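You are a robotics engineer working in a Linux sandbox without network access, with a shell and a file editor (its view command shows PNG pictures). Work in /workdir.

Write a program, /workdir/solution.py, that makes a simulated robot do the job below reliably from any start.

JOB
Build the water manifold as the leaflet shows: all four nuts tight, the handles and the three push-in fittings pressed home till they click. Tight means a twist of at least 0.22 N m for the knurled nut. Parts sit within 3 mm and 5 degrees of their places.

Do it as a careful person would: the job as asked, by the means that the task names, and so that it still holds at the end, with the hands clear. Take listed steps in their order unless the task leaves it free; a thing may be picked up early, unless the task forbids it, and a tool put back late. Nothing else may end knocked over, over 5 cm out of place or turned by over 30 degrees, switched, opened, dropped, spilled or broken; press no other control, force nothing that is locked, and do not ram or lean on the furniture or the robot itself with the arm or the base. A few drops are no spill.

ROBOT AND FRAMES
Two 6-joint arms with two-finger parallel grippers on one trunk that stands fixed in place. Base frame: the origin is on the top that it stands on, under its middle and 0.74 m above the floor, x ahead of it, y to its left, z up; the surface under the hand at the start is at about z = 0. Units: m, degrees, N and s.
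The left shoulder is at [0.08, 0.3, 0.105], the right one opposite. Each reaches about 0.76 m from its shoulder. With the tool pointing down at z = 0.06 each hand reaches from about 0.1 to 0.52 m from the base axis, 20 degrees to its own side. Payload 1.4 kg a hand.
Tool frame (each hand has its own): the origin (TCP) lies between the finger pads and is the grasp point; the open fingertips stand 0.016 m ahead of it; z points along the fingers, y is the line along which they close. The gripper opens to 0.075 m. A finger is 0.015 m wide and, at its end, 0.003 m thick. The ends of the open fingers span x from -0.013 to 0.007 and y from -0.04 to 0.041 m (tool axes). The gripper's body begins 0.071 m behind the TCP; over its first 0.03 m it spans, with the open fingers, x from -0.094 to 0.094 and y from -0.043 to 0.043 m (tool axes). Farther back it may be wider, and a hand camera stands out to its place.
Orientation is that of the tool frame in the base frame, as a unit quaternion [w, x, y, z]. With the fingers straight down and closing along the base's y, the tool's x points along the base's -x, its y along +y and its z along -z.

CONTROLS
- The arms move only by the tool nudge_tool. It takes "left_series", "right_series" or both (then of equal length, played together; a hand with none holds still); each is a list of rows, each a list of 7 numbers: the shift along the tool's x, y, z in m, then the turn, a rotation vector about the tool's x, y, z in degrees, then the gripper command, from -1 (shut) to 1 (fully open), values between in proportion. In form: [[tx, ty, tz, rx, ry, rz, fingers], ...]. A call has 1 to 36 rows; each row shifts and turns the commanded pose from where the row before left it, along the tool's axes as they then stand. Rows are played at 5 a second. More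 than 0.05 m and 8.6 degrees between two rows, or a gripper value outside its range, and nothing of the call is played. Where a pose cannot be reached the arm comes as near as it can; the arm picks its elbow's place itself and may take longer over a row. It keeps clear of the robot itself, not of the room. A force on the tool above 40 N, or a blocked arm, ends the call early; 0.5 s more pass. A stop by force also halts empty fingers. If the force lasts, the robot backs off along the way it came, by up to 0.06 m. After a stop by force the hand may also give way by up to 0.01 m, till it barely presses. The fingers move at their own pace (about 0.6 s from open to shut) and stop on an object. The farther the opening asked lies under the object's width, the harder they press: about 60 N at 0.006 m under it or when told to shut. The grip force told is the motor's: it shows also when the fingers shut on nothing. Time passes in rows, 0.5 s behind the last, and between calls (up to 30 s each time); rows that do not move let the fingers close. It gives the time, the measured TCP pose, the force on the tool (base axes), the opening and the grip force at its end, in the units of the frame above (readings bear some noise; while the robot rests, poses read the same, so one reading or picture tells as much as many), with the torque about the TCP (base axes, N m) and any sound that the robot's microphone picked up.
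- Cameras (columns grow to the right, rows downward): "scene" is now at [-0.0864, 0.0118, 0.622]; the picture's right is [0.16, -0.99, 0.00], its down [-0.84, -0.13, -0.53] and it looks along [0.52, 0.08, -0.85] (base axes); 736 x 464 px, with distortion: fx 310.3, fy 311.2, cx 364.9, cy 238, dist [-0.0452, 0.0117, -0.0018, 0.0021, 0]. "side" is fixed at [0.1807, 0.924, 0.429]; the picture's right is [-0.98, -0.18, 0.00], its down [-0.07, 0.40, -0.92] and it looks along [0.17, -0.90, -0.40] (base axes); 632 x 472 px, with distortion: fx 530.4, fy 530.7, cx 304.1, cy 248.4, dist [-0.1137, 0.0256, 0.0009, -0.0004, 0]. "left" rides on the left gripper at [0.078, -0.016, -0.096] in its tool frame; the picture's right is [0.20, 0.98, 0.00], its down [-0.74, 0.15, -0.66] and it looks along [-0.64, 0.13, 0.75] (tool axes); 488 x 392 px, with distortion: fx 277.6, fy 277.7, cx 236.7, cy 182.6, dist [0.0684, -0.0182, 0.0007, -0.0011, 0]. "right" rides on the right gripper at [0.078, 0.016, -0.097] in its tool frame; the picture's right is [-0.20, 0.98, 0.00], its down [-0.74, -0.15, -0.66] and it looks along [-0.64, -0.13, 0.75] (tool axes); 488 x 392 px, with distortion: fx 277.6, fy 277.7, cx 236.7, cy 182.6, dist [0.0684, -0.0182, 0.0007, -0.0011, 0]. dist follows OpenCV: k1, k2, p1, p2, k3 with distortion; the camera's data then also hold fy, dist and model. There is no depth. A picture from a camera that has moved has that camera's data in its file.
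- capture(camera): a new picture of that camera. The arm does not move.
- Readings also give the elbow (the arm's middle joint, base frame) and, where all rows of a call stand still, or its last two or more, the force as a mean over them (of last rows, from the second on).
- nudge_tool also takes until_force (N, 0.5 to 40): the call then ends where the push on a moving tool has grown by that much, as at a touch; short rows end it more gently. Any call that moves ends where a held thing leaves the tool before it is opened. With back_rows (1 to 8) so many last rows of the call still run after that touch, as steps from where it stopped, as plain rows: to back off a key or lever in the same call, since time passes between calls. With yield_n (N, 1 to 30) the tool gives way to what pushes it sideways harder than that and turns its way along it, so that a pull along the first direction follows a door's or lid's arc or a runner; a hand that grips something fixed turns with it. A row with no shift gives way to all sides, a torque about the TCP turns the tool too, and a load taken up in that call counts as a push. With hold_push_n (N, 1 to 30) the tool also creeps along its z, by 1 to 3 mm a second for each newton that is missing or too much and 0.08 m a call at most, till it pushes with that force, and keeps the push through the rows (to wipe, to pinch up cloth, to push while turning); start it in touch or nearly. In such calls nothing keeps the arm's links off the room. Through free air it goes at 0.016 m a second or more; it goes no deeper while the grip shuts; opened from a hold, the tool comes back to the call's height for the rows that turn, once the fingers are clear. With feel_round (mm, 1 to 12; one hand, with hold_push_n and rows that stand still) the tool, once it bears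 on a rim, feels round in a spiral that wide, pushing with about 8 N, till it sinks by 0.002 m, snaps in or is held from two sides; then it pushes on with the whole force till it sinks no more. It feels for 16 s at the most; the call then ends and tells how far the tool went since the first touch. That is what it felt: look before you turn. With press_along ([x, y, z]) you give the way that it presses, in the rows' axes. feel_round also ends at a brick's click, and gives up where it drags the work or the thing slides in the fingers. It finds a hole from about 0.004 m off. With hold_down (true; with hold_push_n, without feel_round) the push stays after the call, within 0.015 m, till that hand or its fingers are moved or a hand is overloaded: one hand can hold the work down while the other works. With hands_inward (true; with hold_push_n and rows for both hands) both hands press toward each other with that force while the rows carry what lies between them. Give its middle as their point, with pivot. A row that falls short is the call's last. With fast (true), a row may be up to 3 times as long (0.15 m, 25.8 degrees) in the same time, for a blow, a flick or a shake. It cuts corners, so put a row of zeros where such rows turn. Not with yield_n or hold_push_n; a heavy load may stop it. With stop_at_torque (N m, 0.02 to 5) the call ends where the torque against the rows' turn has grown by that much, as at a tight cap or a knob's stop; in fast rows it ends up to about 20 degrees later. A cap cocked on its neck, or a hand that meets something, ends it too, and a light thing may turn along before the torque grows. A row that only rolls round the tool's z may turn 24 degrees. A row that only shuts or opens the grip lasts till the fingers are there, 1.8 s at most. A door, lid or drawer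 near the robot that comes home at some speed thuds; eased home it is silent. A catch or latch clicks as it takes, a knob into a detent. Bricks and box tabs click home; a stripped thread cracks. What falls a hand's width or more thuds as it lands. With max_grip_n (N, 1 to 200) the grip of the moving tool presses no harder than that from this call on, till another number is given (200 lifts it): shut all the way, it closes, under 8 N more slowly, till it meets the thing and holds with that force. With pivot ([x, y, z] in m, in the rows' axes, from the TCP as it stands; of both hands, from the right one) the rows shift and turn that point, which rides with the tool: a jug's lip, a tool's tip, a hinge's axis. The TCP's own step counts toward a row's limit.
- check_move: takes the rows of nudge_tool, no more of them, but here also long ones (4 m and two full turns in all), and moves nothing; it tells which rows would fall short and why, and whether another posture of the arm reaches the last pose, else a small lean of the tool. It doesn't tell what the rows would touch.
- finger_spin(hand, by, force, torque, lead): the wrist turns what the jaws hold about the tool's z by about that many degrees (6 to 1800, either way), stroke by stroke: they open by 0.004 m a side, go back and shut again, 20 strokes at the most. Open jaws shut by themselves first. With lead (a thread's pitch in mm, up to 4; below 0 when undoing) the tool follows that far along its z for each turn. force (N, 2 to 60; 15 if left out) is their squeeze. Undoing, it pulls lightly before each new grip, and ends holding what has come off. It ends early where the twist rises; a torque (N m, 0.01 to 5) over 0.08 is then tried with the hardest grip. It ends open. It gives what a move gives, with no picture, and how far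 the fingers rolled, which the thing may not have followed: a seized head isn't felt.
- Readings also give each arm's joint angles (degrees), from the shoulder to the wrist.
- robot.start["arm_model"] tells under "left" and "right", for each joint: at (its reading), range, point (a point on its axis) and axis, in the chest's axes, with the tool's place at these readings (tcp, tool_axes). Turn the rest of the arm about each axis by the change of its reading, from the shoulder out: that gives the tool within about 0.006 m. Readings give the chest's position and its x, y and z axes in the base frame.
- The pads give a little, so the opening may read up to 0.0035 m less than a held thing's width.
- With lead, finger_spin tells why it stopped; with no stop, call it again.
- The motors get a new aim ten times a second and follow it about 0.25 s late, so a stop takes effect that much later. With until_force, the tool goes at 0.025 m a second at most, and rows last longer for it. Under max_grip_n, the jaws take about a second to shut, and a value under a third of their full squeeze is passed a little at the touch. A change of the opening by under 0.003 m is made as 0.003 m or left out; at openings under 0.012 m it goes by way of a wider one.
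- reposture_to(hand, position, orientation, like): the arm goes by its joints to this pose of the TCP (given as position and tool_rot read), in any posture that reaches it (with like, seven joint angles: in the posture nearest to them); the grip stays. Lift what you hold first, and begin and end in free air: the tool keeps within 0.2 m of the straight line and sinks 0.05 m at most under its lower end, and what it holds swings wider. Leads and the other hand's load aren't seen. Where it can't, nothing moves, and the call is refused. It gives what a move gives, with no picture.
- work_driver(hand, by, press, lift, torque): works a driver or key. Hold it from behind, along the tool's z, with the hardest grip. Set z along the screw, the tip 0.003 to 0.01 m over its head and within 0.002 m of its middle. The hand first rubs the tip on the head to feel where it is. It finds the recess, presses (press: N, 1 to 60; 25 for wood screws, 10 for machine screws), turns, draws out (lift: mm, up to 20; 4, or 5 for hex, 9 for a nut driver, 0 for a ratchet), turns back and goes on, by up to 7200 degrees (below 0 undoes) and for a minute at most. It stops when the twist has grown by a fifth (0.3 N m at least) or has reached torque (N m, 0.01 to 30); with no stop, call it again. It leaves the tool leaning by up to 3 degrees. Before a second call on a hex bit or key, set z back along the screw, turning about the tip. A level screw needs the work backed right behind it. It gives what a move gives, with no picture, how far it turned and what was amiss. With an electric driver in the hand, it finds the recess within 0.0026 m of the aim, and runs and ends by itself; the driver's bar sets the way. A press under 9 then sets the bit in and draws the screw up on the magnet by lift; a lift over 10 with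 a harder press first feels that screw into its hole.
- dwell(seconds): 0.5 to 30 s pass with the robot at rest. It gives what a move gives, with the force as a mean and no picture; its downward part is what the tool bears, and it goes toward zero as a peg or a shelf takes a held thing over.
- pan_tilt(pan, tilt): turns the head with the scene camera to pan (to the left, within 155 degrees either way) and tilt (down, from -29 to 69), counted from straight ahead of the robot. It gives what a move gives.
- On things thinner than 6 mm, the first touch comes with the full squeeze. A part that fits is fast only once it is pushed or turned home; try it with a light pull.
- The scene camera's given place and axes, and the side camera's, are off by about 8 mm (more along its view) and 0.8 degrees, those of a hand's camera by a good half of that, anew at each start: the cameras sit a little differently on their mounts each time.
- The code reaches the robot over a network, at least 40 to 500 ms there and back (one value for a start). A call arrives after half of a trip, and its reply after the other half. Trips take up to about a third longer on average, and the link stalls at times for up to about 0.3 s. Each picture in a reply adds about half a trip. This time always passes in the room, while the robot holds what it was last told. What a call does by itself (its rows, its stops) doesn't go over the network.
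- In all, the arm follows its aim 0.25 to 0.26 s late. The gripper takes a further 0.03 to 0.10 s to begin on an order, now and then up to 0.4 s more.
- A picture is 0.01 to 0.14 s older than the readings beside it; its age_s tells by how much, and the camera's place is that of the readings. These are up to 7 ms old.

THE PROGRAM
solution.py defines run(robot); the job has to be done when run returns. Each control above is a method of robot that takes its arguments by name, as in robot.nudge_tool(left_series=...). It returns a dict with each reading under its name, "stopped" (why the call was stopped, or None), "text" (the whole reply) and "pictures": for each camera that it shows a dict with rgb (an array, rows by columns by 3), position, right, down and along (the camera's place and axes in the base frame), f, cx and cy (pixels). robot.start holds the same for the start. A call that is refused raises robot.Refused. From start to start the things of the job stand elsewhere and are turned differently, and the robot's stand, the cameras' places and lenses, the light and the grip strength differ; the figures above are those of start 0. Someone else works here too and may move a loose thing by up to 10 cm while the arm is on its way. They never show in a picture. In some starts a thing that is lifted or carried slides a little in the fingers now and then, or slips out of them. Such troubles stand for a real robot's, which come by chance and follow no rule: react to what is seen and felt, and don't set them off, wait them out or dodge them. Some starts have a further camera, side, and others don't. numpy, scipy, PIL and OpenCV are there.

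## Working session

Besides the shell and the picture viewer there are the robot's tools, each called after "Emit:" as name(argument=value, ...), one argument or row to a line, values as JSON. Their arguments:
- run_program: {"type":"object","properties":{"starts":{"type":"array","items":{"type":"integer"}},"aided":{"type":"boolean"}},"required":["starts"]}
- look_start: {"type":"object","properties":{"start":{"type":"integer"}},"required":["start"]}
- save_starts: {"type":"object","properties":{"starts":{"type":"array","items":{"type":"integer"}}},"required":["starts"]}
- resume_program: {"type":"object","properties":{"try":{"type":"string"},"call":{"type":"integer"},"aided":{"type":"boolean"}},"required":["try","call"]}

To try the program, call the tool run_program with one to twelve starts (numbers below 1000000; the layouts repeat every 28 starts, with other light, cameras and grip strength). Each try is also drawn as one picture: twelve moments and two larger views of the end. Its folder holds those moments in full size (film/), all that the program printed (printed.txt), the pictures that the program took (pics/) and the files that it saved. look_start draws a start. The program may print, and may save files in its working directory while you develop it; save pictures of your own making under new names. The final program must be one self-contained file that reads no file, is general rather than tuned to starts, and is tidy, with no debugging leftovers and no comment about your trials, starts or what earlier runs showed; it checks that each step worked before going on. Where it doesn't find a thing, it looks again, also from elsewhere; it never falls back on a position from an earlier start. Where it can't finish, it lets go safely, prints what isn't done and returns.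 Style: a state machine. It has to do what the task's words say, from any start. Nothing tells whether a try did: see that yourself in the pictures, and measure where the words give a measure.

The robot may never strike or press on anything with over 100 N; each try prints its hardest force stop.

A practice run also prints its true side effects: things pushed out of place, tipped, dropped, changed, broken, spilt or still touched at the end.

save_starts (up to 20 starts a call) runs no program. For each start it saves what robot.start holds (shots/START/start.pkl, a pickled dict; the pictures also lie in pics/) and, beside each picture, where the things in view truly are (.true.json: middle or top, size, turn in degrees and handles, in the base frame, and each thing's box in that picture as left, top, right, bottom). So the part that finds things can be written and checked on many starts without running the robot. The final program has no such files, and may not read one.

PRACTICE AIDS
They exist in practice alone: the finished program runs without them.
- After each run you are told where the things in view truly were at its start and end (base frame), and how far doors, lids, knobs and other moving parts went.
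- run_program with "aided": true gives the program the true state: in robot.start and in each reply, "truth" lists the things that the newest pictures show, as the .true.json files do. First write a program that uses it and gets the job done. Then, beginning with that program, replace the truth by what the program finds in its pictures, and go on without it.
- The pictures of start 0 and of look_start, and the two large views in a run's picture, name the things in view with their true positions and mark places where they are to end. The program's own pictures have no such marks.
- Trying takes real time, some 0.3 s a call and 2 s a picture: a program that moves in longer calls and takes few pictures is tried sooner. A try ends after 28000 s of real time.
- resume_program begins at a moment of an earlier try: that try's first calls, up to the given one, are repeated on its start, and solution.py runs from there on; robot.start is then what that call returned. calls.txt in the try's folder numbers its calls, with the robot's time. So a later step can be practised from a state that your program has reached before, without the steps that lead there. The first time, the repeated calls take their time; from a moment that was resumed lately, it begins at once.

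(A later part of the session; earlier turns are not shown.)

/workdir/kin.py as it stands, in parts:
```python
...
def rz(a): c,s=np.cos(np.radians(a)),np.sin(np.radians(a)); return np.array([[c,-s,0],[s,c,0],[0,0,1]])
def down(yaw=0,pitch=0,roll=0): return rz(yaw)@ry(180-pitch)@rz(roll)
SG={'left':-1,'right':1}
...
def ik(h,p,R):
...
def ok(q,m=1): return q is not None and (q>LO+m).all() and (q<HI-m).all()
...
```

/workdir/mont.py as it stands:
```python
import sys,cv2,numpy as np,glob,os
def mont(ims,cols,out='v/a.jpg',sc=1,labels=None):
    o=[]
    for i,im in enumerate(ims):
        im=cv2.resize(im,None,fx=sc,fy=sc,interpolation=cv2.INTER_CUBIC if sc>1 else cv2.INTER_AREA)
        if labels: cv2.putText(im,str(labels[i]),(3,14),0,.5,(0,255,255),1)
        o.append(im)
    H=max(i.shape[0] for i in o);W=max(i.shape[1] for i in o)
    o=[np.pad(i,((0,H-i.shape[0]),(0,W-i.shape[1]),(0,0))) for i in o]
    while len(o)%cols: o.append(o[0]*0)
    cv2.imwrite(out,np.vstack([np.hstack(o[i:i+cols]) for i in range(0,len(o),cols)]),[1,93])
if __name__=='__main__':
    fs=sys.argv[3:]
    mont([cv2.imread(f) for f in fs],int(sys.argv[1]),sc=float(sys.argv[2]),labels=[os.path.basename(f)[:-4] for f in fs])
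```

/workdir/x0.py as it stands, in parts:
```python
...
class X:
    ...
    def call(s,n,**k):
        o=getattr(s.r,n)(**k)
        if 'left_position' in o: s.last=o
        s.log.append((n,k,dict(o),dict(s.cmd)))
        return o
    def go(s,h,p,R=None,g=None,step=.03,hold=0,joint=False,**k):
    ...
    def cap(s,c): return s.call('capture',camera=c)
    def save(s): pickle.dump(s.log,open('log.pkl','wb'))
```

View /workdir/v/a.jpg

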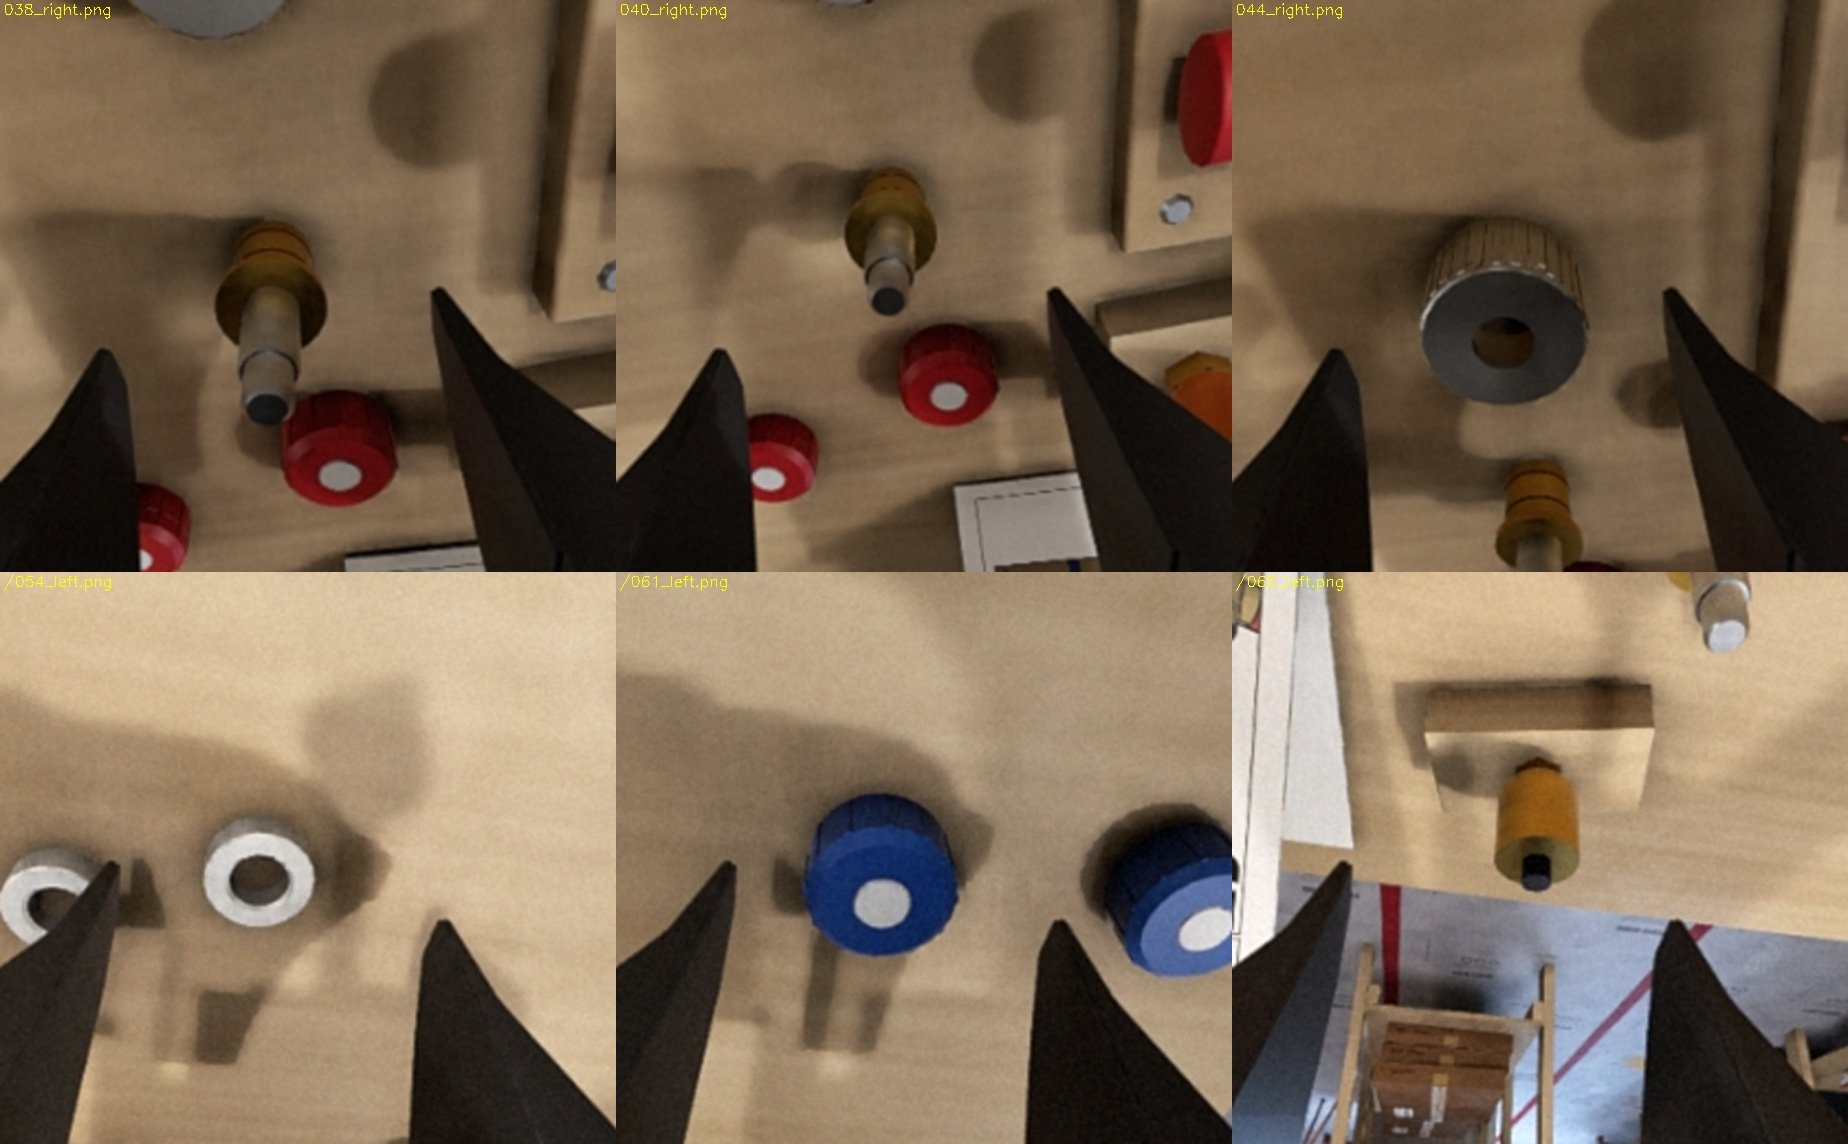

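View /workdir/v/b.jpg

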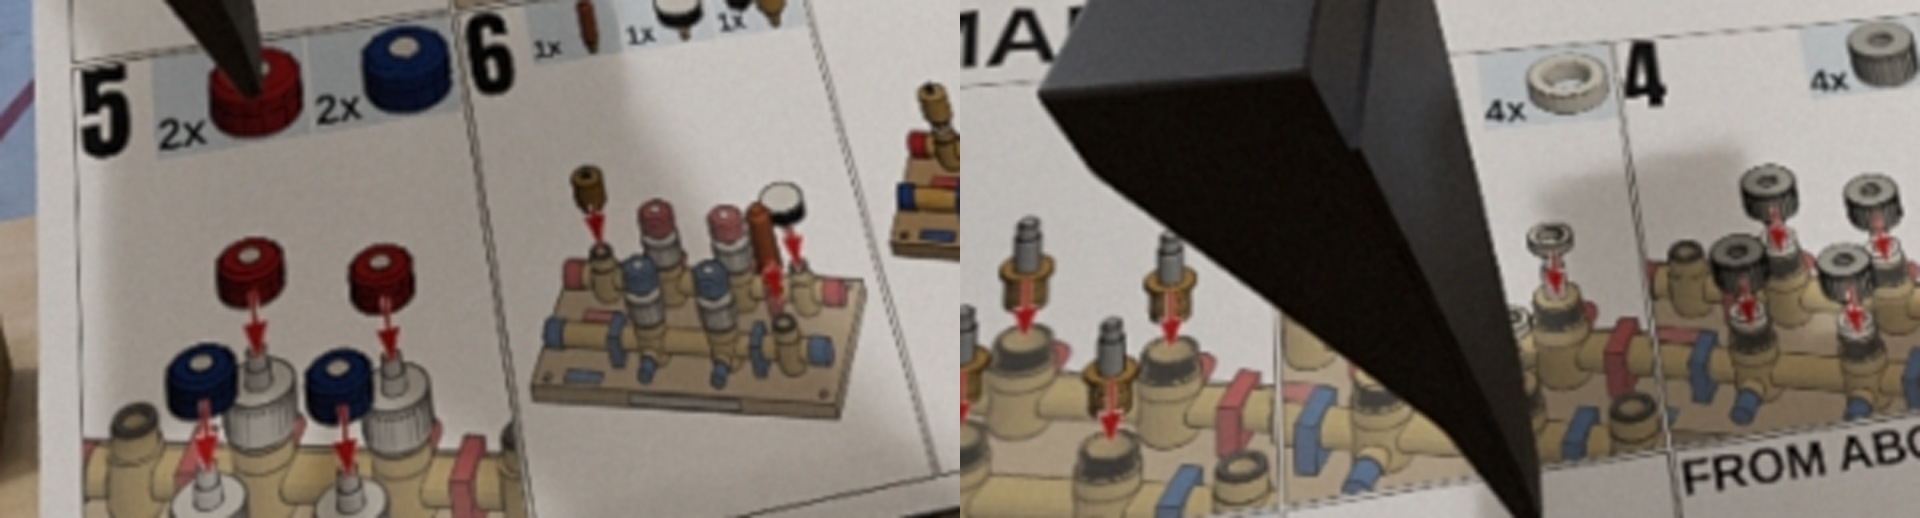

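```bash
cd /workdir; cat > ut.py <<'E'
import pickle,numpy as np,cv2,json,glob,os
from kin import *
from mont import mont
np.set_printoptions(suppress=True,linewidth=200,precision=4)
def shots(run):
    L=pickle.load(open(f'{run}/log.pkl','rb')); out=[];last=None
    for i,l in enumerate(L):
        o=l[2]
        if 't' in o and 'left_position' in o: last=o
        if l[0]=='capture':
            c=l[1]['camera']; out.append(dict(i=i+1,cam=c,pic=o['pictures'][c],rd=last,cmd=l[3],truth=o.get('truth')))
    return out
def camRT(p): 
    R=np.array([p['right'],p['down'],p['along']]).T; u,_,v=np.linalg.svd(R)
    return u@v,np.array(p['position'])
def projc(p,X):
    x=X[...,0]/X[...,2];y=X[...,1]/X[...,2];k1,k2,p1,p2,k3=p['dist'];r=x*x+y*y;d=1+r*(k1+r*(k2+r*k3))
    return np.stack([p['f']*(x*d+2*p1*x*y+p2*(r+2*x*x))+p['cx'],p['fy']*(y*d+p1*(r+2*y*y)+2*p2*x*y)+p['cy']],-1)
def proj(p,X,RT=None):
    R,t=RT or camRT(p); return projc(p,(np.asarray(X)-t)@R)
def rayc(p,uv):
    K=np.array([[p['f'],0,p['cx']],[0,p['fy'],p['cy']],[0,0,1]])
    n=cv2.undistortPoints(np.array(uv,float).reshape(-1,1,2),K,np.array(p['dist'])).reshape(-1,2)
    return np.c_[n,np.ones(len(n))]
def onz(p,uv,z,RT=None):
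    R,t=RT or camRT(p); d=rayc(p,uv)@R.T; return t+d*((z-t[2])/d[:,2])[:,None]
E
cat > ba0.py <<'E'
from ut import *
from scipy.optimize import least_squares
S=shots('runs/005_start0')
O={7:dict(hr=(275,93),hl=(410,64),shr=(163,103),shl=(545,31),g=(273,180),h1=(112,169),h2=(58,205),c=(22,153)),
8:dict(cr=(889,108),cl=(1083,66),scr=(735,126),hr=(929,256),shl=(1210,213),g=(922,324),h2=(699,334),c=(669,302)),
9:dict(cr=(1620,158),scr=(1437,179),hr=(1642,316),shr=(1508,317),g=(1610,374),n=(1293,221),c=(1335,355)),
10:dict(hr=(346,663),shr=(166,685),hl=(598,615),g=(317,800),h1=(96,785),h2=(25,824)),
11:dict(shr=(956,650),hr=(1177,607),h2=(720,818),c=(694,742)),
12:dict(g=(1579,628),h1=(1327,639))}
names=sorted({k for o in O.values() for k in o})
known=dict(h1=[.45,-.328,.022],h2=[.482,-.41,.022],c=[.379,-.336,.066],n=[.301,-.332,.027])
def f(x):
    P=dict(zip(names,x[:3*len(names)].reshape(-1,3))); D=x[3*len(names):].reshape(-1,6); r=[]
    for (i,o),d in zip(O.items(),D):
        p=S[i]['pic'];R,t=camRT(p);tcp=np.array(S[i]['rd']['right_position']);E=Rot.from_rotvec(d[3:]).as_matrix()
        for k,uv in o.items(): r+=list(proj(p,P[k],(E@R,tcp+E@(t-tcp)+d[:3]))-(np.array([uv[0]%634,uv[1]%510])+.5)/1.3+.5)
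        r+=list(d/[.01,.01,.01,.07,.07,.07])+list((d-D.mean(0))/[.003,.003,.003,.015,.015,.015])
    for k,v in known.items(): r+=list((P[k]-v)/.0004)
    return np.array(r)
x=np.r_[np.tile([.4,-.2,.05],len(names)),np.zeros(6*len(O))]
s=least_squares(f,x);print(s.cost)
for n,p in zip(names,s.x[:3*len(names)].reshape(-1,3)):print(n,(p*1e3).round(1))
print((s.x[3*len(names):].reshape(-1,6)*[1e3,1e3,1e3,57.3,57.3,57.3]).round(1))
print([t for s_ in S for t in s_['truth'] if t['name'] not in('valve cartridge','packing ring','knurled nut','valve handle')][:0], {t['name']:(t['centre'],t['size']) for s_ in S for t in s_['truth']})
E
python3 ba0.py
```

```text
953.2329795951497
c [ 379.2 -336.1   65.5]
cl [-2.0056e+08 -1.3988e+08  4.7478e+08]
cr [ 219.3 -131.6  158.9]
g [ 473.9 -190.2   28.4]
h1 [ 450.2 -327.6   21.8]
h2 [ 481.3 -409.9   22.5]
hl [-7.4969e+08 -4.4922e+08  1.1855e+09]
hr [ 394.6 -159.5   30.4]
n [ 301.2 -332.3   27.4]
scr [-1.4945e+08  2.3171e+08  3.2740e+08]
shl [409.6  48.4  -1.4]
shr [ 399.5 -246.3   15.7]
[[  4.3 -34.7   5.8   4.5   0.7   3.4]
 [ -6.5 -15.8 -12.5  -1.4  -3.8   2.8]
 [ 17.6  -9.8 -19.9  -5.8   2.8  -2. ]
 [ 42.6 -16.8 -49.4 -10.8  -3.2  -6.2]
 [ 23.4 -31.8 -23.    1.7  -6.6   0.1]
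 [ 13.9 -20.8 -20.   -0.8  -1.9  -2.2]]
[] {'valve cartridge': ([0.341, -0.452, 0.033], [0.028, 0.028, 0.066]), 'packing ring': ([0.442, 0.185, 0.005], [0.027, 0.027, 0.009]), 'knurled nut': ([0.189, -0.351, 0.014], [0.04, 0.04, 0.027]), 'valve handle': ([0.482, -0.41, 0.011], [0.038, 0.038, 0.022])}
```

```bash
cd /workdir; python3 - <<'E'
s=open('ba0.py').read()
s=s.replace("np.tile([.4,-.2,.05],len(names))","np.concatenate([next(onz(S[i]['pic'],np.array([o[k][0]%634,o[k][1]%510])/1.3,.06)[0] for i,o in O.items() if k in o) for k in names])")
open('ba0.py','w').write(s)
E
python3 ba0.py | head -20
```

```text
17.594044848142488
c [ 379.2 -336.1   66.3]
cl [ 646.6  212.9 -928.8]
cr [ 269.6 -140.9   67.6]
g [ 450.8 -168.8   58. ]
h1 [ 449.8 -328.    21.9]
h2 [ 482.  -410.    21.9]
hl [353.4 -61.8  77.4]
hr [ 353.5 -140.6   79.4]
n [ 301.  -331.9   26.9]
scr [ 265.5 -213.    68.4]
shl [351.4   7.1  74.8]
shr [ 355.6 -212.9   70.7]
[[-5.9  1.5  1.1 -1.6 -1.   0.8]
 [-0.8 -0.5  1.6 -1.4 -1.1  0.5]
 [-0.6 -0.5  1.5 -1.2 -0.8  0.6]
 [-0.3  1.4  3.6 -1.6 -0.4  0.3]
 [-1.   1.4  6.4  0.  -1.5  0.6]
 [-2.  -0.7  2.6 -1.  -0.7 -0. ]]
[] {'valve cartridge': ([0.341, -0.452, 0.033], [0.028, 0.028, 0.066]), 'packing ring': ([0.442, 0.185, 0.005], [0.027, 0.027, 0.009]), 'knurled nut': ([0.189, -0.351, 0.014], [0.04, 0.04, 0.027]), 'valve handle': ([0.482, -0.41, 0.011], [0.038, 0.038, 0.022])}
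```

```bash
cd /workdir; cat kin.py x0.py > solution.py; cat >> solution.py <<'E'
def run(robot):
    x=X(robot); x.quiet=True
    rng=np.random.default_rng(int(robot.start['pictures']['scene']['f']*10))
    try:
        x.go('left',[.06,.55,.2],down(90,15),joint=True)
        x.go('right',[.06,-.55,.2],down(-90,15),joint=True)
        for pan,tilt in ((0,58),(30,60),(-30,58)):
            x.call('pan_tilt',pan=pan,tilt=tilt); x.cap('scene')
        for h,n in (('right',30),('left',14)):
            s=SG[h]
            x.go(h,[.3,-.3*s,.22],down(0,20),joint=True)
            while n:
                p=np.array([.31+rng.uniform(-.07,.05),-.10+(rng.uniform(-.12,.12) if s>0 else rng.uniform(0,.14)),rng.uniform(.125,.2)])
                az=np.degrees(np.arctan2(p[1]+.3*s,p[0]-.06))
                R=down(az,rng.choice([0,0,rng.uniform(0,20)]) if s>0 else rng.uniform(0,25),rng.uniform(-100,100))
                if not ok(ik(h,p,R),1.5): continue
                x.go(h,p,R,joint=True); x.cap(h); n-=1
            for g in (.4,0,-.4,-1,1):
                x.go(h,p,R,g=g); x.cap(h)
            x.go(h,[.06,-.55*s,.2],down(-90*s,15),joint=True)
    finally: x.save()
E
```

```text
(no output)
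```

Emit:
run_program(
  starts=[0,1,4,9],
)

```text
start 0: the program ran to its end; ended at 194 s after 120 calls; force stops 0; side effects: none; picture: runs/006_start0/film.png
truly, at the start (base frame, m): valve cartridge middle [0.395, 0.151, 0.033], turned -92.0 degrees; packing ring middle [0.162, 0.099, 0.005], turned -66.0 degrees; valve cartridge middle [0.379, -0.336, 0.033], turned -101.0 degrees; packing ring middle [0.245, 0.184, 0.005], turned -79.0 degrees; valve cartridge middle [0.507, 0.199, 0.033], turned -63.0 degrees; packing ring middle [0.261, 0.136, 0.005], turned -74.0 degrees; valve cartridge middle [0.341, -0.452, 0.033], turned -93.0 degrees; packing ring middle [0.442, 0.185, 0.005], turned -74.0 degrees; knurled nut middle [0.38, 0.284, 0.014], turned -103.0 degrees; valve handle middle [0.228, 0.364, 0.011], turned -86.0 degrees; knurled nut middle [0.301, -0.332, 0.014], turned -79.0 degrees; valve handle middle [0.224, 0.448, 0.011], turned -126.0 degrees; knurled nut middle [0.443, 0.369, 0.014], turned -94.0 degrees; valve handle middle [0.45, -0.328, 0.011], turned -100.0 degrees; knurled nut middle [0.189, -0.351, 0.014], turned -54.0 degrees; valve handle middle [0.482, -0.41, 0.011], turned -77.0 degrees
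truly, at the end (base frame, m): valve cartridge middle [0.395, 0.151, 0.033], turned -92.0 degrees; packing ring middle [0.162, 0.099, 0.005], turned -66.0 degrees; valve cartridge middle [0.379, -0.336, 0.033], turned -101.0 degrees; packing ring middle [0.245, 0.184, 0.005], turned -79.0 degrees; valve cartridge middle [0.507, 0.199, 0.033], turned -63.0 degrees; packing ring middle [0.261, 0.136, 0.005], turned -74.0 degrees; valve cartridge middle [0.341, -0.452, 0.033], turned -93.0 degrees; packing ring middle [0.442, 0.185, 0.005], turned -74.0 degrees; knurled nut middle [0.38, 0.284, 0.014], turned -103.0 degrees; valve handle middle [0.228, 0.364, 0.011], turned -86.0 degrees; knurled nut middle [0.301, -0.332, 0.014], turned -79.0 degrees; valve handle middle [0.224, 0.448, 0.011], turned -126.0 degrees; knurled nut middle [0.443, 0.369, 0.014], turned -94.0 degrees; valve handle middle [0.45, -0.328, 0.011], turned -100.0 degrees; knurled nut middle [0.189, -0.351, 0.014], turned -54.0 degrees; valve handle middle [0.482, -0.41, 0.011], turned -77.0 degrees

start 1: the program ran to its end; ended at 228 s after 120 calls; force stops 0; side effects: none; picture: runs/006_start1/film.png
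truly, at the start (base frame, m): valve cartridge middle [0.436, 0.119, 0.033], turned -119.0 degrees; packing ring middle [0.174, 0.043, 0.005], turned -57.0 degrees; valve cartridge middle [0.39, -0.34, 0.033], turned -80.0 degrees; packing ring middle [0.186, 0.175, 0.005], turned -108.0 degrees; valve cartridge middle [0.483, 0.171, 0.033], turned -81.0 degrees; packing ring middle [0.279, 0.142, 0.005], turned -89.0 degrees; valve cartridge middle [0.339, -0.45, 0.033], turned -53.0 degrees; packing ring middle [0.357, 0.103, 0.005], turned -107.0 degrees; knurled nut middle [0.345, 0.277, 0.014], turned -54.0 degrees; valve handle middle [0.257, 0.38, 0.011], turned -93.0 degrees; knurled nut middle [0.214, -0.308, 0.014], turned -81.0 degrees; valve handle middle [0.356, 0.381, 0.011], turned -109.0 degrees; knurled nut middle [0.275, 0.287, 0.014], turned -86.0 degrees; valve handle middle [0.538, -0.291, 0.011], turned -81.0 degrees; knurled nut middle [0.312, -0.366, 0.014], turned -93.0 degrees; valve handle middle [0.43, -0.466, 0.011], turned -91.0 degrees
truly, at the end (base frame, m): valve cartridge middle [0.436, 0.119, 0.033], turned -119.0 degrees; packing ring middle [0.174, 0.043, 0.005], turned -57.0 degrees; valve cartridge middle [0.39, -0.34, 0.033], turned -80.0 degrees; packing ring middle [0.186, 0.175, 0.005], turned -108.0 degrees; valve cartridge middle [0.483, 0.171, 0.033], turned -81.0 degrees; packing ring middle [0.279, 0.142, 0.005], turned -89.0 degrees; valve cartridge middle [0.339, -0.45, 0.033], turned -53.0 degrees; packing ring middle [0.357, 0.103, 0.005], turned -107.0 degrees; knurled nut middle [0.345, 0.277, 0.014], turned -54.0 degrees; valve handle middle [0.257, 0.38, 0.011], turned -93.0 degrees; knurled nut middle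 [0.214, -0.308, 0.014], turned -81.0 degrees; valve handle middle [0.356, 0.381, 0.011], turned -109.0 degrees; knurled nut middle [0.275, 0.287, 0.014], turned -86.0 degrees; valve handle middle [0.538, -0.291, 0.011], turned -81.0 degrees; knurled nut middle [0.312, -0.366, 0.014], turned -93.0 degrees; valve handle middle [0.43, -0.466, 0.011], turned -91.0 degrees

start 4: the program ran to its end; ended at 215 s after 120 calls; force stops 0; side effects: none; picture: runs/006_start4/film.png
truly, at the start (base frame, m): valve cartridge middle [0.445, 0.086, 0.033], turned -113.0 degrees; packing ring middle [0.274, 0.134, 0.005], turned -78.0 degrees; valve cartridge middle [0.372, -0.302, 0.033], turned -76.0 degrees; packing ring middle [0.263, 0.212, 0.005], turned -94.0 degrees; valve cartridge middle [0.443, 0.178, 0.033], turned -79.0 degrees; packing ring middle [0.452, -0.002, 0.005], turned -92.0 degrees; valve cartridge middle [0.411, -0.435, 0.033], turned -115.0 degrees; packing ring middle [0.374, 0.177, 0.005], turned -67.0 degrees; knurled nut middle [0.361, 0.27, 0.014], turned -88.0 degrees; valve handle middle [0.252, 0.289, 0.011], turned -81.0 degrees; knurled nut middle [0.249, -0.31, 0.014], turned -86.0 degrees; valve handle middle [0.311, 0.408, 0.011], turned -110.0 degrees; knurled nut middle [0.408, 0.386, 0.014], turned -75.0 degrees; valve handle middle [0.486, -0.306, 0.011], turned -74.0 degrees; knurled nut middle [0.321, -0.406, 0.014], turned -113.0 degrees; valve handle middle [0.476, -0.405, 0.011], turned -108.0 degrees
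truly, at the end (base frame, m): valve cartridge middle [0.445, 0.086, 0.033], turned -113.0 degrees; packing ring middle [0.274, 0.134, 0.005], turned -78.0 degrees; valve cartridge middle [0.372, -0.302, 0.033], turned -76.0 degrees; packing ring middle [0.263, 0.212, 0.005], turned -94.0 degrees; valve cartridge middle [0.443, 0.178, 0.033], turned -79.0 degrees; packing ring middle [0.452, -0.002, 0.005], turned -92.0 degrees; valve cartridge middle [0.411, -0.435, 0.033], turned -115.0 degrees; packing ring middle [0.374, 0.177, 0.005], turned -67.0 degrees; knurled nut middle [0.361, 0.27, 0.014], turned -88.0 degrees; valve handle middle [0.252, 0.289, 0.011], turned -81.0 degrees; knurled nut middle [0.249, -0.31, 0.014], turned -86.0 degrees; valve handle middle [0.311, 0.408, 0.011], turned -110.0 degrees; knurled nut middle [0.408, 0.386, 0.014], turned -75.0 degrees; valve handle middle [0.486, -0.306, 0.011], turned -74.0 degrees; knurled nut middle [0.321, -0.406, 0.014], turned -113.0 degrees; valve handle middle [0.476, -0.405, 0.011], turned -108.0 degrees

start 9: the program ran to its end; ended at 206 s after 120 calls; force stops 0; side effects: none; picture: runs/006_start9/film.png
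truly, at the start (base frame, m): valve cartridge middle [0.377, 0.135, 0.033], turned -101.0 degrees; packing ring middle [0.182, 0.112, 0.005], turned -60.0 degrees; valve cartridge middle [0.452, -0.219, 0.033], turned -108.0 degrees; packing ring middle [0.12, 0.154, 0.005], turned -124.0 degrees; valve cartridge middle [0.433, 0.182, 0.033], turned -111.0 degrees; packing ring middle [0.288, 0.108, 0.005], turned -71.0 degrees; valve cartridge middle [0.411, -0.403, 0.033], turned -98.0 degrees; packing ring middle [0.326, 0.158, 0.005], turned -75.0 degrees; knurled nut middle [0.362, 0.267, 0.014], turned -77.0 degrees; valve handle middle [0.199, 0.287, 0.011], turned -52.0 degrees; knurled nut middle [0.297, -0.33, 0.014], turned -110.0 degrees; valve handle middle [0.367, 0.448, 0.011], turned -127.0 degrees; knurled nut middle [0.467, 0.359, 0.014], turned -97.0 degrees; valve handle middle [0.479, -0.285, 0.011], turned -74.0 degrees; knurled nut middle [0.338, -0.408, 0.014], turned -97.0 degrees; valve handle middle [0.414, -0.332, 0.011], turned -118.0 degrees
truly, at the end (base frame, m): valve cartridge middle [0.377, 0.135, 0.033], turned -101.0 degrees; packing ring middle [0.182, 0.112, 0.005], turned -60.0 degrees; valve cartridge middle [0.452, -0.219, 0.033], turned -108.0 degrees; packing ring middle [0.12, 0.154, 0.005], turned -124.0 degrees; valve cartridge middle [0.433, 0.182, 0.033], turned -111.0 degrees; packing ring middle [0.288, 0.108, 0.005], turned -71.0 degrees; valve cartridge middle [0.411, -0.403, 0.033], turned -98.0 degrees; packing ring middle [0.326, 0.158, 0.005], turned -75.0 degrees; knurled nut middle [0.362, 0.267, 0.014], turned -77.0 degrees; valve handle middle [0.199, 0.287, 0.011], turned -52.0 degrees; knurled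 nut middle [0.297, -0.33, 0.014], turned -110.0 degrees; valve handle middle [0.367, 0.448, 0.011], turned -127.0 degrees; knurled nut middle [0.467, 0.359, 0.014], turned -97.0 degrees; valve handle middle [0.479, -0.285, 0.011], turned -74.0 degrees; knurled nut middle [0.338, -0.408, 0.014], turned -97.0 degrees; valve handle middle [0.414, -0.332, 0.011], turned -118.0 degrees
```

```bash
ls /workdir/runs
```

```text
003_start2
004_start0
005_start0
006_start0
006_start1
006_start4
006_start9
```

```bash
cd /workdir
python3 - <<'E'
from ut import *
S=shots('runs/006_start0')
for k,s in enumerate(S[3:33]): print(k+3,np.round(s['rd']['right_position'],2),int(s['rd']['right_joint angles'][6]),end='; ')
mont([S[k]['pic']['rgb'][:310,:,::-1] for k in (3,5,8,10,13,15)],3,sc=1.3)
E
```

```text
3 [ 0.27 -0.06  0.13] 82; 4 [ 0.25 -0.13  0.13] 24; 5 [ 0.29 -0.12  0.18] -5; 6 [ 0.3  -0.16  0.16] 30; 7 [ 0.35 -0.06  0.14] -78; 8 [ 0.33 -0.05  0.13] 39; 9 [ 0.36 -0.05  0.14] 80; 10 [ 0.35 -0.2   0.17] -75; 11 [ 0.3  -0.08  0.13] 63; 12 [ 0.31 -0.17  0.13] 86; 13 [ 0.32 -0.12  0.14] -15; 14 [ 0.36 -0.21  0.13] 54; 15 [ 0.32 -0.16  0.12] -58; 16 [ 0.36 -0.15  0.13] 21; 17 [ 0.27 -0.02  0.16] 76; 18 [ 0.28 -0.08  0.13] 34; 19 [ 0.25 -0.16  0.16] 1; 20 [ 0.31 -0.04  0.13] 21; 21 [ 0.27 -0.09  0.15] -28; 22 [ 0.28 -0.05  0.19] -11; 23 [ 0.32 -0.05  0.14] -55; 24 [ 0.26 -0.02  0.16] -24; 25 [ 0.36 -0.06  0.13] 77; 26 [ 0.3  -0.08  0.15] 37; 27 [ 0.29 -0.14  0.16] -65; 28 [ 0.25 -0.13  0.16] 57; 29 [ 0.3  -0.17  0.15] 7; 30 [ 0.36 -0.2   0.14] -73; 31 [ 0.26 -0.2   0.16] 69; 32 [ 0.31 -0.2   0.13] -72; 
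```

View /workdir/v/a.jpg

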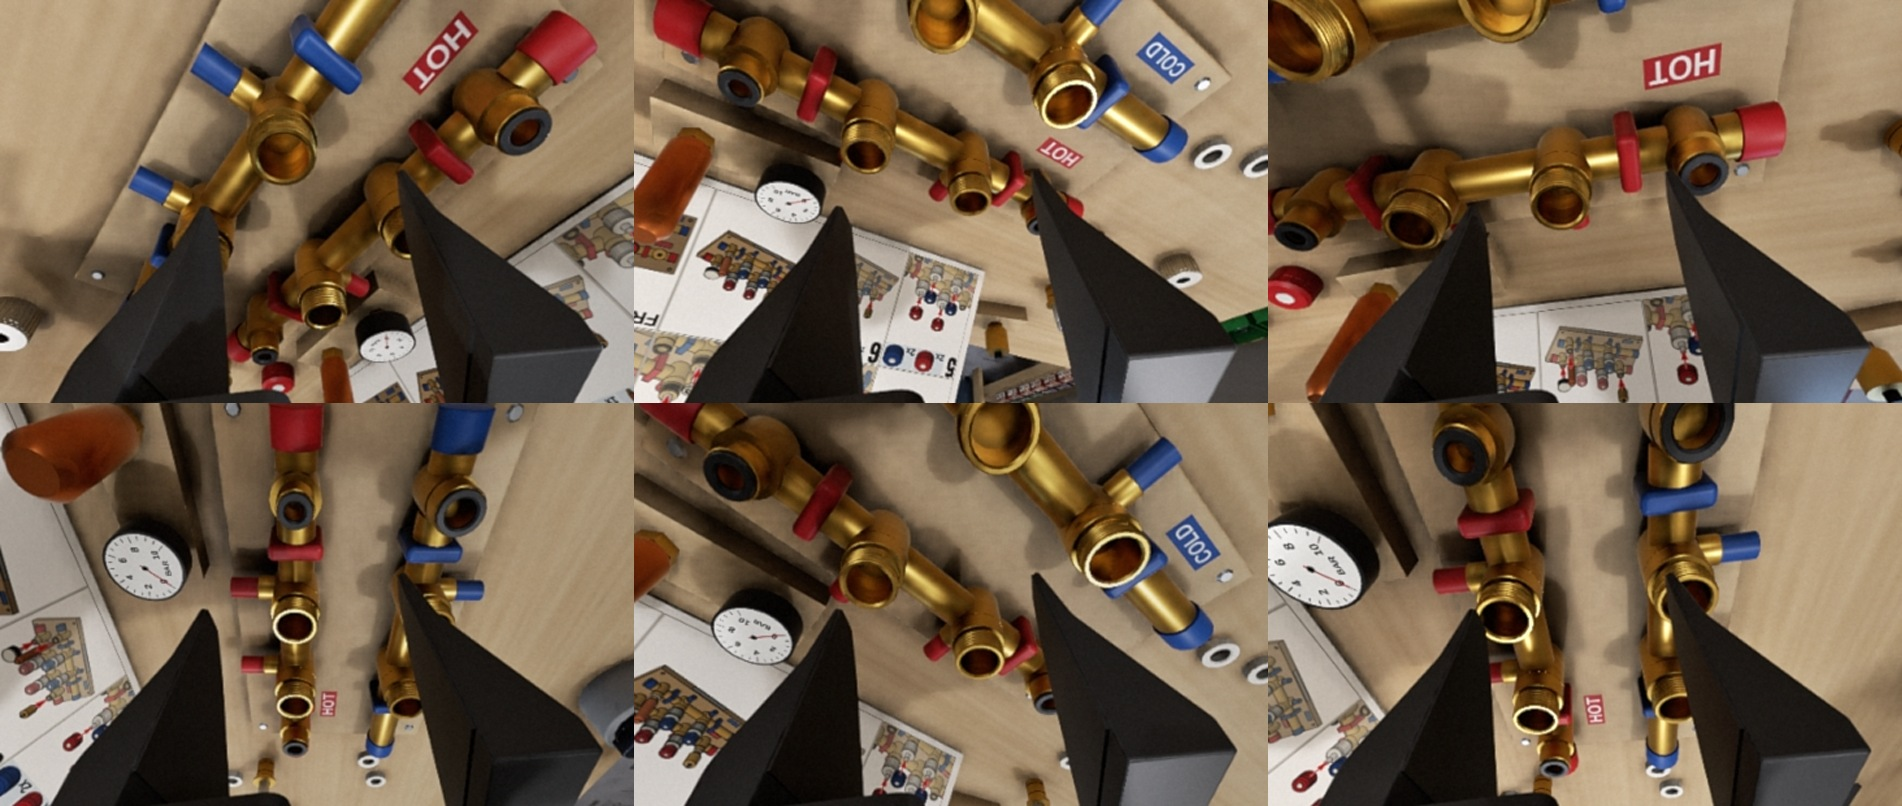

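```bash
cd /workdir; cat > ba1.py <<'E'
from ut import *
from scipy.optimize import least_squares
S5=shots('runs/005_start0');S6=shots('runs/006_start0')
O5={7:dict(hr=(275,93),hl=(410,64),shr=(163,103),shl=(545,31),g=(273,180),h1=(112,169),h2=(58,205),c=(22,153)),
8:dict(cr=(889,108),cl=(1083,66),scr=(735,126),hr=(929,256),shl=(1210,213),g=(922,324),h2=(699,334),c=(669,302),wcr=(671,27)),
9:dict(cr=(1620,158),scr=(1437,179),hr=(1642,316),shr=(1508,317),g=(1610,374),n=(1293,221),c=(1335,355),wcr=(1358,59)),
10:dict(hr=(346,663),shr=(166,685),hl=(598,615),g=(317,800),h1=(96,785),h2=(25,824)),
11:dict(shr=(956,650),hr=(1177,607),h2=(720,818),c=(694,742),whr=(895,680)),
12:dict(g=(1579,628),h1=(1327,639))}
O6={3:dict(cl=(283,157),shl=(523,130),hr=(322,313),shr=(265,356),wcr=(98,275),Hnl=(458,11),Hfl=(478,35),Hfr=(423,92),Hnr=(403,73),ocl1=(200,57),ocl0=(233,80),caphl=(556,47),khl=(443,152),g=(385,346)),
5:dict(shr=(738,88),hr=(865,152),hl=(971,201),cl=(1068,103),Hnr=(1046,138),Hnl=(1083,153),Hfl=(1072,168),Hfr=(1038,155),Cnr=(1157,33),Cnl=(1196,62),Cfl=(1174,85),Cfr=(1135,57),wcl=(1203,84),khr=(815,88),g=(787,202),capcl=(1162,143)),
8:dict(shr=(1295,237),hr=(1411,226),hl=(1561,205),shl=(1704,173),Hnr=(1646,61),Hnl=(1722,43),Hfl=(1718,75),Hfr=(1644,90),whl=(1741,169),khl=(1631,154),caphl=(1762,131)),
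10:dict(shr=(295,510),hr=(293,626),hl=(295,705),shl=(295,748),scr=(459,514),Hfr=(323,692),Hnr=(336,691),Hnl=(333,715),Hfl=(320,716),whr=(232,408),wcr=(514,412),whl=(263,727),khr=(296,552),kcr=(434,554),ohr1=(231,586),ohr0=(257,587),ocr1=(484,589),ocr0=(458,589)),
13:dict(shr=(728,475),hr=(868,583),hl=(979,662),cl=(1116,559),Cnr=(1187,514),Cnl=(1221,548),Cfl=(1197,569),Cfr=(1164,538),wcl=(1225,576),khr=(818,507),ocl1=(1173,452),ocl0=(1135,478),capcl=(1187,627),g=(752,632)),
15:dict(shr=(1461,456),hr=(1505,622),hl=(1535,719),shl=(1553,768),Hfr=(1587,696),Hnr=(1603,694),Hnl=(1600,722),Hfl=(1586,724),whl=(1526,742),khr=(1495,525),kcr=(1681,496),ohr1=(1434,581),ohr0=(1468,580),ocr1=(1760,545),ocr0=(1723,547))}
V=[(S5[i],{k:(np.array([uv[0]%634,uv[1]%510])+.5)/1.3-.5 for k,uv in o.items()}) for i,o in O5.items()]+[(S6[i],{k:(np.array([uv[0]%634,uv[1]%403])+.5)/1.3-.5 for k,uv in o.items()}) for i,o in O6.items()]
names=sorted({k for s,o in V for k in o})
known=dict(h1=[.45,-.328,.022],h2=[.482,-.41,.022],c=[.379,-.336,.066],n=[.301,-.332,.027])
def f(x):
    P=dict(zip(names,x[:3*len(names)].reshape(-1,3))); D=x[3*len(names):].reshape(-1,6); r=[]
    for (s,o),d in zip(V,D):
        p=s['pic'];R,t=camRT(p);tcp=np.array(s['rd']['right_position']);E=Rot.from_rotvec(d[3:]).as_matrix()
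        r+=list((proj(p,[P[k] for k in o],(E@R,tcp+E@(t-tcp)+d[:3]))-list(o.values())).ravel())
        r+=list(d/[.01,.01,.01,.07,.07,.07])
    for k,v in known.items(): r+=list((P[k]-v)/.0004)
    for g in (('hr','hl','cr','cl'),('shr','shl','scr'),('whr','whl','wcr','wcl'),('Hnr','Hnl','Hfr','Hfl','Cnr','Cnl','Cfr','Cfl')):
        z=np.array([P[k][2] for k in g]); r+=list((z-z.mean())/.0001)
    return np.array(r)
x=np.r_[np.concatenate([next(onz(s['pic'],o[k],.05)[0] for s,o in V if k in o) for k in names]),np.zeros(6*len(V))]
s=least_squares(f,x,loss='soft_l1',max_nfev=40);print(s.cost)
P=dict(zip(names,s.x[:3*len(names)].reshape(-1,3)))
c=np.mean([P[k] for k in('hr','hl','cr','cl')],0)*[1,1,0];d=P['shl']-P['shr'];yaw=np.degrees(np.arctan2(-d[0],d[1]));print(c,yaw)
print('; '.join(f"{n} {(rz(-yaw)@(p-c)*1e3).round(1)}" for n,p in P.items()))
print((s.x[3*len(names):].reshape(-1,6)*[1e3,1e3,1e3,57.3,57.3,57.3]).round(1))
E
python3 ba1.py
```

```text
70.19535204333278
[ 0.3115 -0.0997  0.    ] 0.07533848722696151
Cfl [-70.9 134.2  11.8]; Cfr [-68.4  95.5  11.8]; Cnl [-87.4 130.4  11.8]; Cnr [-84.6  92.2  11.8]; Hfl [ 21.5 132.9  11.8]; Hfr [21.3 94.5 11.8]; Hnl [  5.3 132.6  11.8]; Hnr [ 5.7 94.  11.8]; c [  67.4 -236.4   66.2]; capcl [-46.4 140.1  45.4]; caphl [ 42.6 147.6  42.6]; cl [-45.8  40.2  76.9]; cr [-45.1 -39.9  76.9]; g [145.2 -70.2  53.8]; h1 [ 138.1 -228.5   22. ]; h2 [ 169.9 -310.5   21.8]; hl [45.4 40.2 76.9]; hr [ 45.5 -40.5  76.9]; kcr [-44.2 -82.4  50.2]; khl [46.  79.9 37. ]; khr [ 45.9 -78.4  44.4]; n [ -10.8 -232.4   27. ]; ocl0 [-73.8  40.3  28.1]; ocl1 [-91.8  41.1  31.1]; ocr0 [-70.3 -50.2  41.5]; ocr1 [-95.3 -42.3  28.4]; ohr0 [ 77.  -39.9  29.2]; ohr1 [ 95.5 -43.6  34. ]; scr [ -44.9 -113.6   68.3]; shl [ 46.4 112.8  68.3]; shr [  46.4 -114.2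   68.4]; wcl [-80.8 149.8  13.9]; wcr [ -80.7 -152.7   13.8]; whl [ 83.9 151.3  13.9]; whr [  85.9 -152.5   13.9]
[[-4.8  2.6  3.4 -1.4 -0.7  0.5]
 [ 0.1  0.3  3.1 -1.5 -0.5  0.5]
 [ 1.   0.2  2.4 -1.4  0.2  0.3]
 [ 1.4  2.2  4.8 -1.5  0.1 -0.1]
 [ 0.3 -0.1  6.1  0.6 -1.7  0.4]
 [ 1.7 -1.4  3.  -0.7 -0.4 -1. ]
 [ 1.8  0.3  1.7 -0.9 -1.1  0.9]
 [-3.7 -1.8  2.  -2.1 -0.6  0.2]
 [ 0.8  0.8  2.7 -0.8 -0.   1.2]
 [-0.  -5.1  5.3 -1.4 -1.2  0.8]
 [-1.3 -2.7  3.8 -1.1 -1.4  0.5]
 [ 2.  -8.1  1.7 -1.3 -0.8  0.8]]
```

```bash
cd /workdir; cat > col0.py <<'E'
from ut import *
def lc(rgb): 
    l=np.log(rgb.astype(np.float32)+6); return l[...,0]-l[...,1],l[...,2]-l[...,1],l.mean(-1)
rows=[]
for s in range(28):
    if s==22: continue
    d=pickle.load(open(f'shots/{s}/start.pkl','rb')); r=[]
    for c in('scene','left','right'):
        p=d['pictures'][c]; im=p['rgb']
        if c=='scene':
            g=np.stack(np.meshgrid(np.linspace(.1,.4,30),np.linspace(-.2,.2,30),[0]),-1).reshape(-1,3); uv=proj(p,g).astype(int); px=im[uv[:,1].clip(0,463),uv[:,0]]
        else: px=im[:120].reshape(-1,3)
        a,b,l=lc(px); r+=[np.median(a),np.median(b),np.exp(np.median(l))]
    rows.append(r)
rows=np.array(rows);print(np.percentile(rows,[0,12,50,90,100],axis=0).round(2))
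ims=[]
for st,k in((0,5),(1,7),(4,6),(9,40)):
    S=shots(f'runs/006_start{st}'); im=S[k]['pic']['rgb'][:300]; a,b,l=lc(cv2.GaussianBlur(im,(0,0),.7)); 
    a-=np.median(a[:120]); b-=np.median(b[:120])
    ims+=[im[...,::-1].copy()]+[cv2.applyColorMap(np.clip(128+v*160,0,255).astype(np.uint8),cv2.COLORMAP_JET) for v in (a,b)]
mont(ims,3)
E
python3 col0.py
```

```text
[[  0.08  -0.34  95.51   0.03  -0.33  97.04   0.06  -0.31  82.29]
 [  0.13  -0.32 105.18   0.09  -0.29 107.45   0.13  -0.3  105.06]
 [  0.15  -0.25 124.08   0.14  -0.24 141.35   0.16  -0.25 119.06]
 [  0.19  -0.2  145.72   0.18  -0.17 155.22   0.2   -0.21 137.73]
 [  0.27  -0.18 151.84   0.19  -0.05 164.31   0.21  -0.19 143.63]]
```

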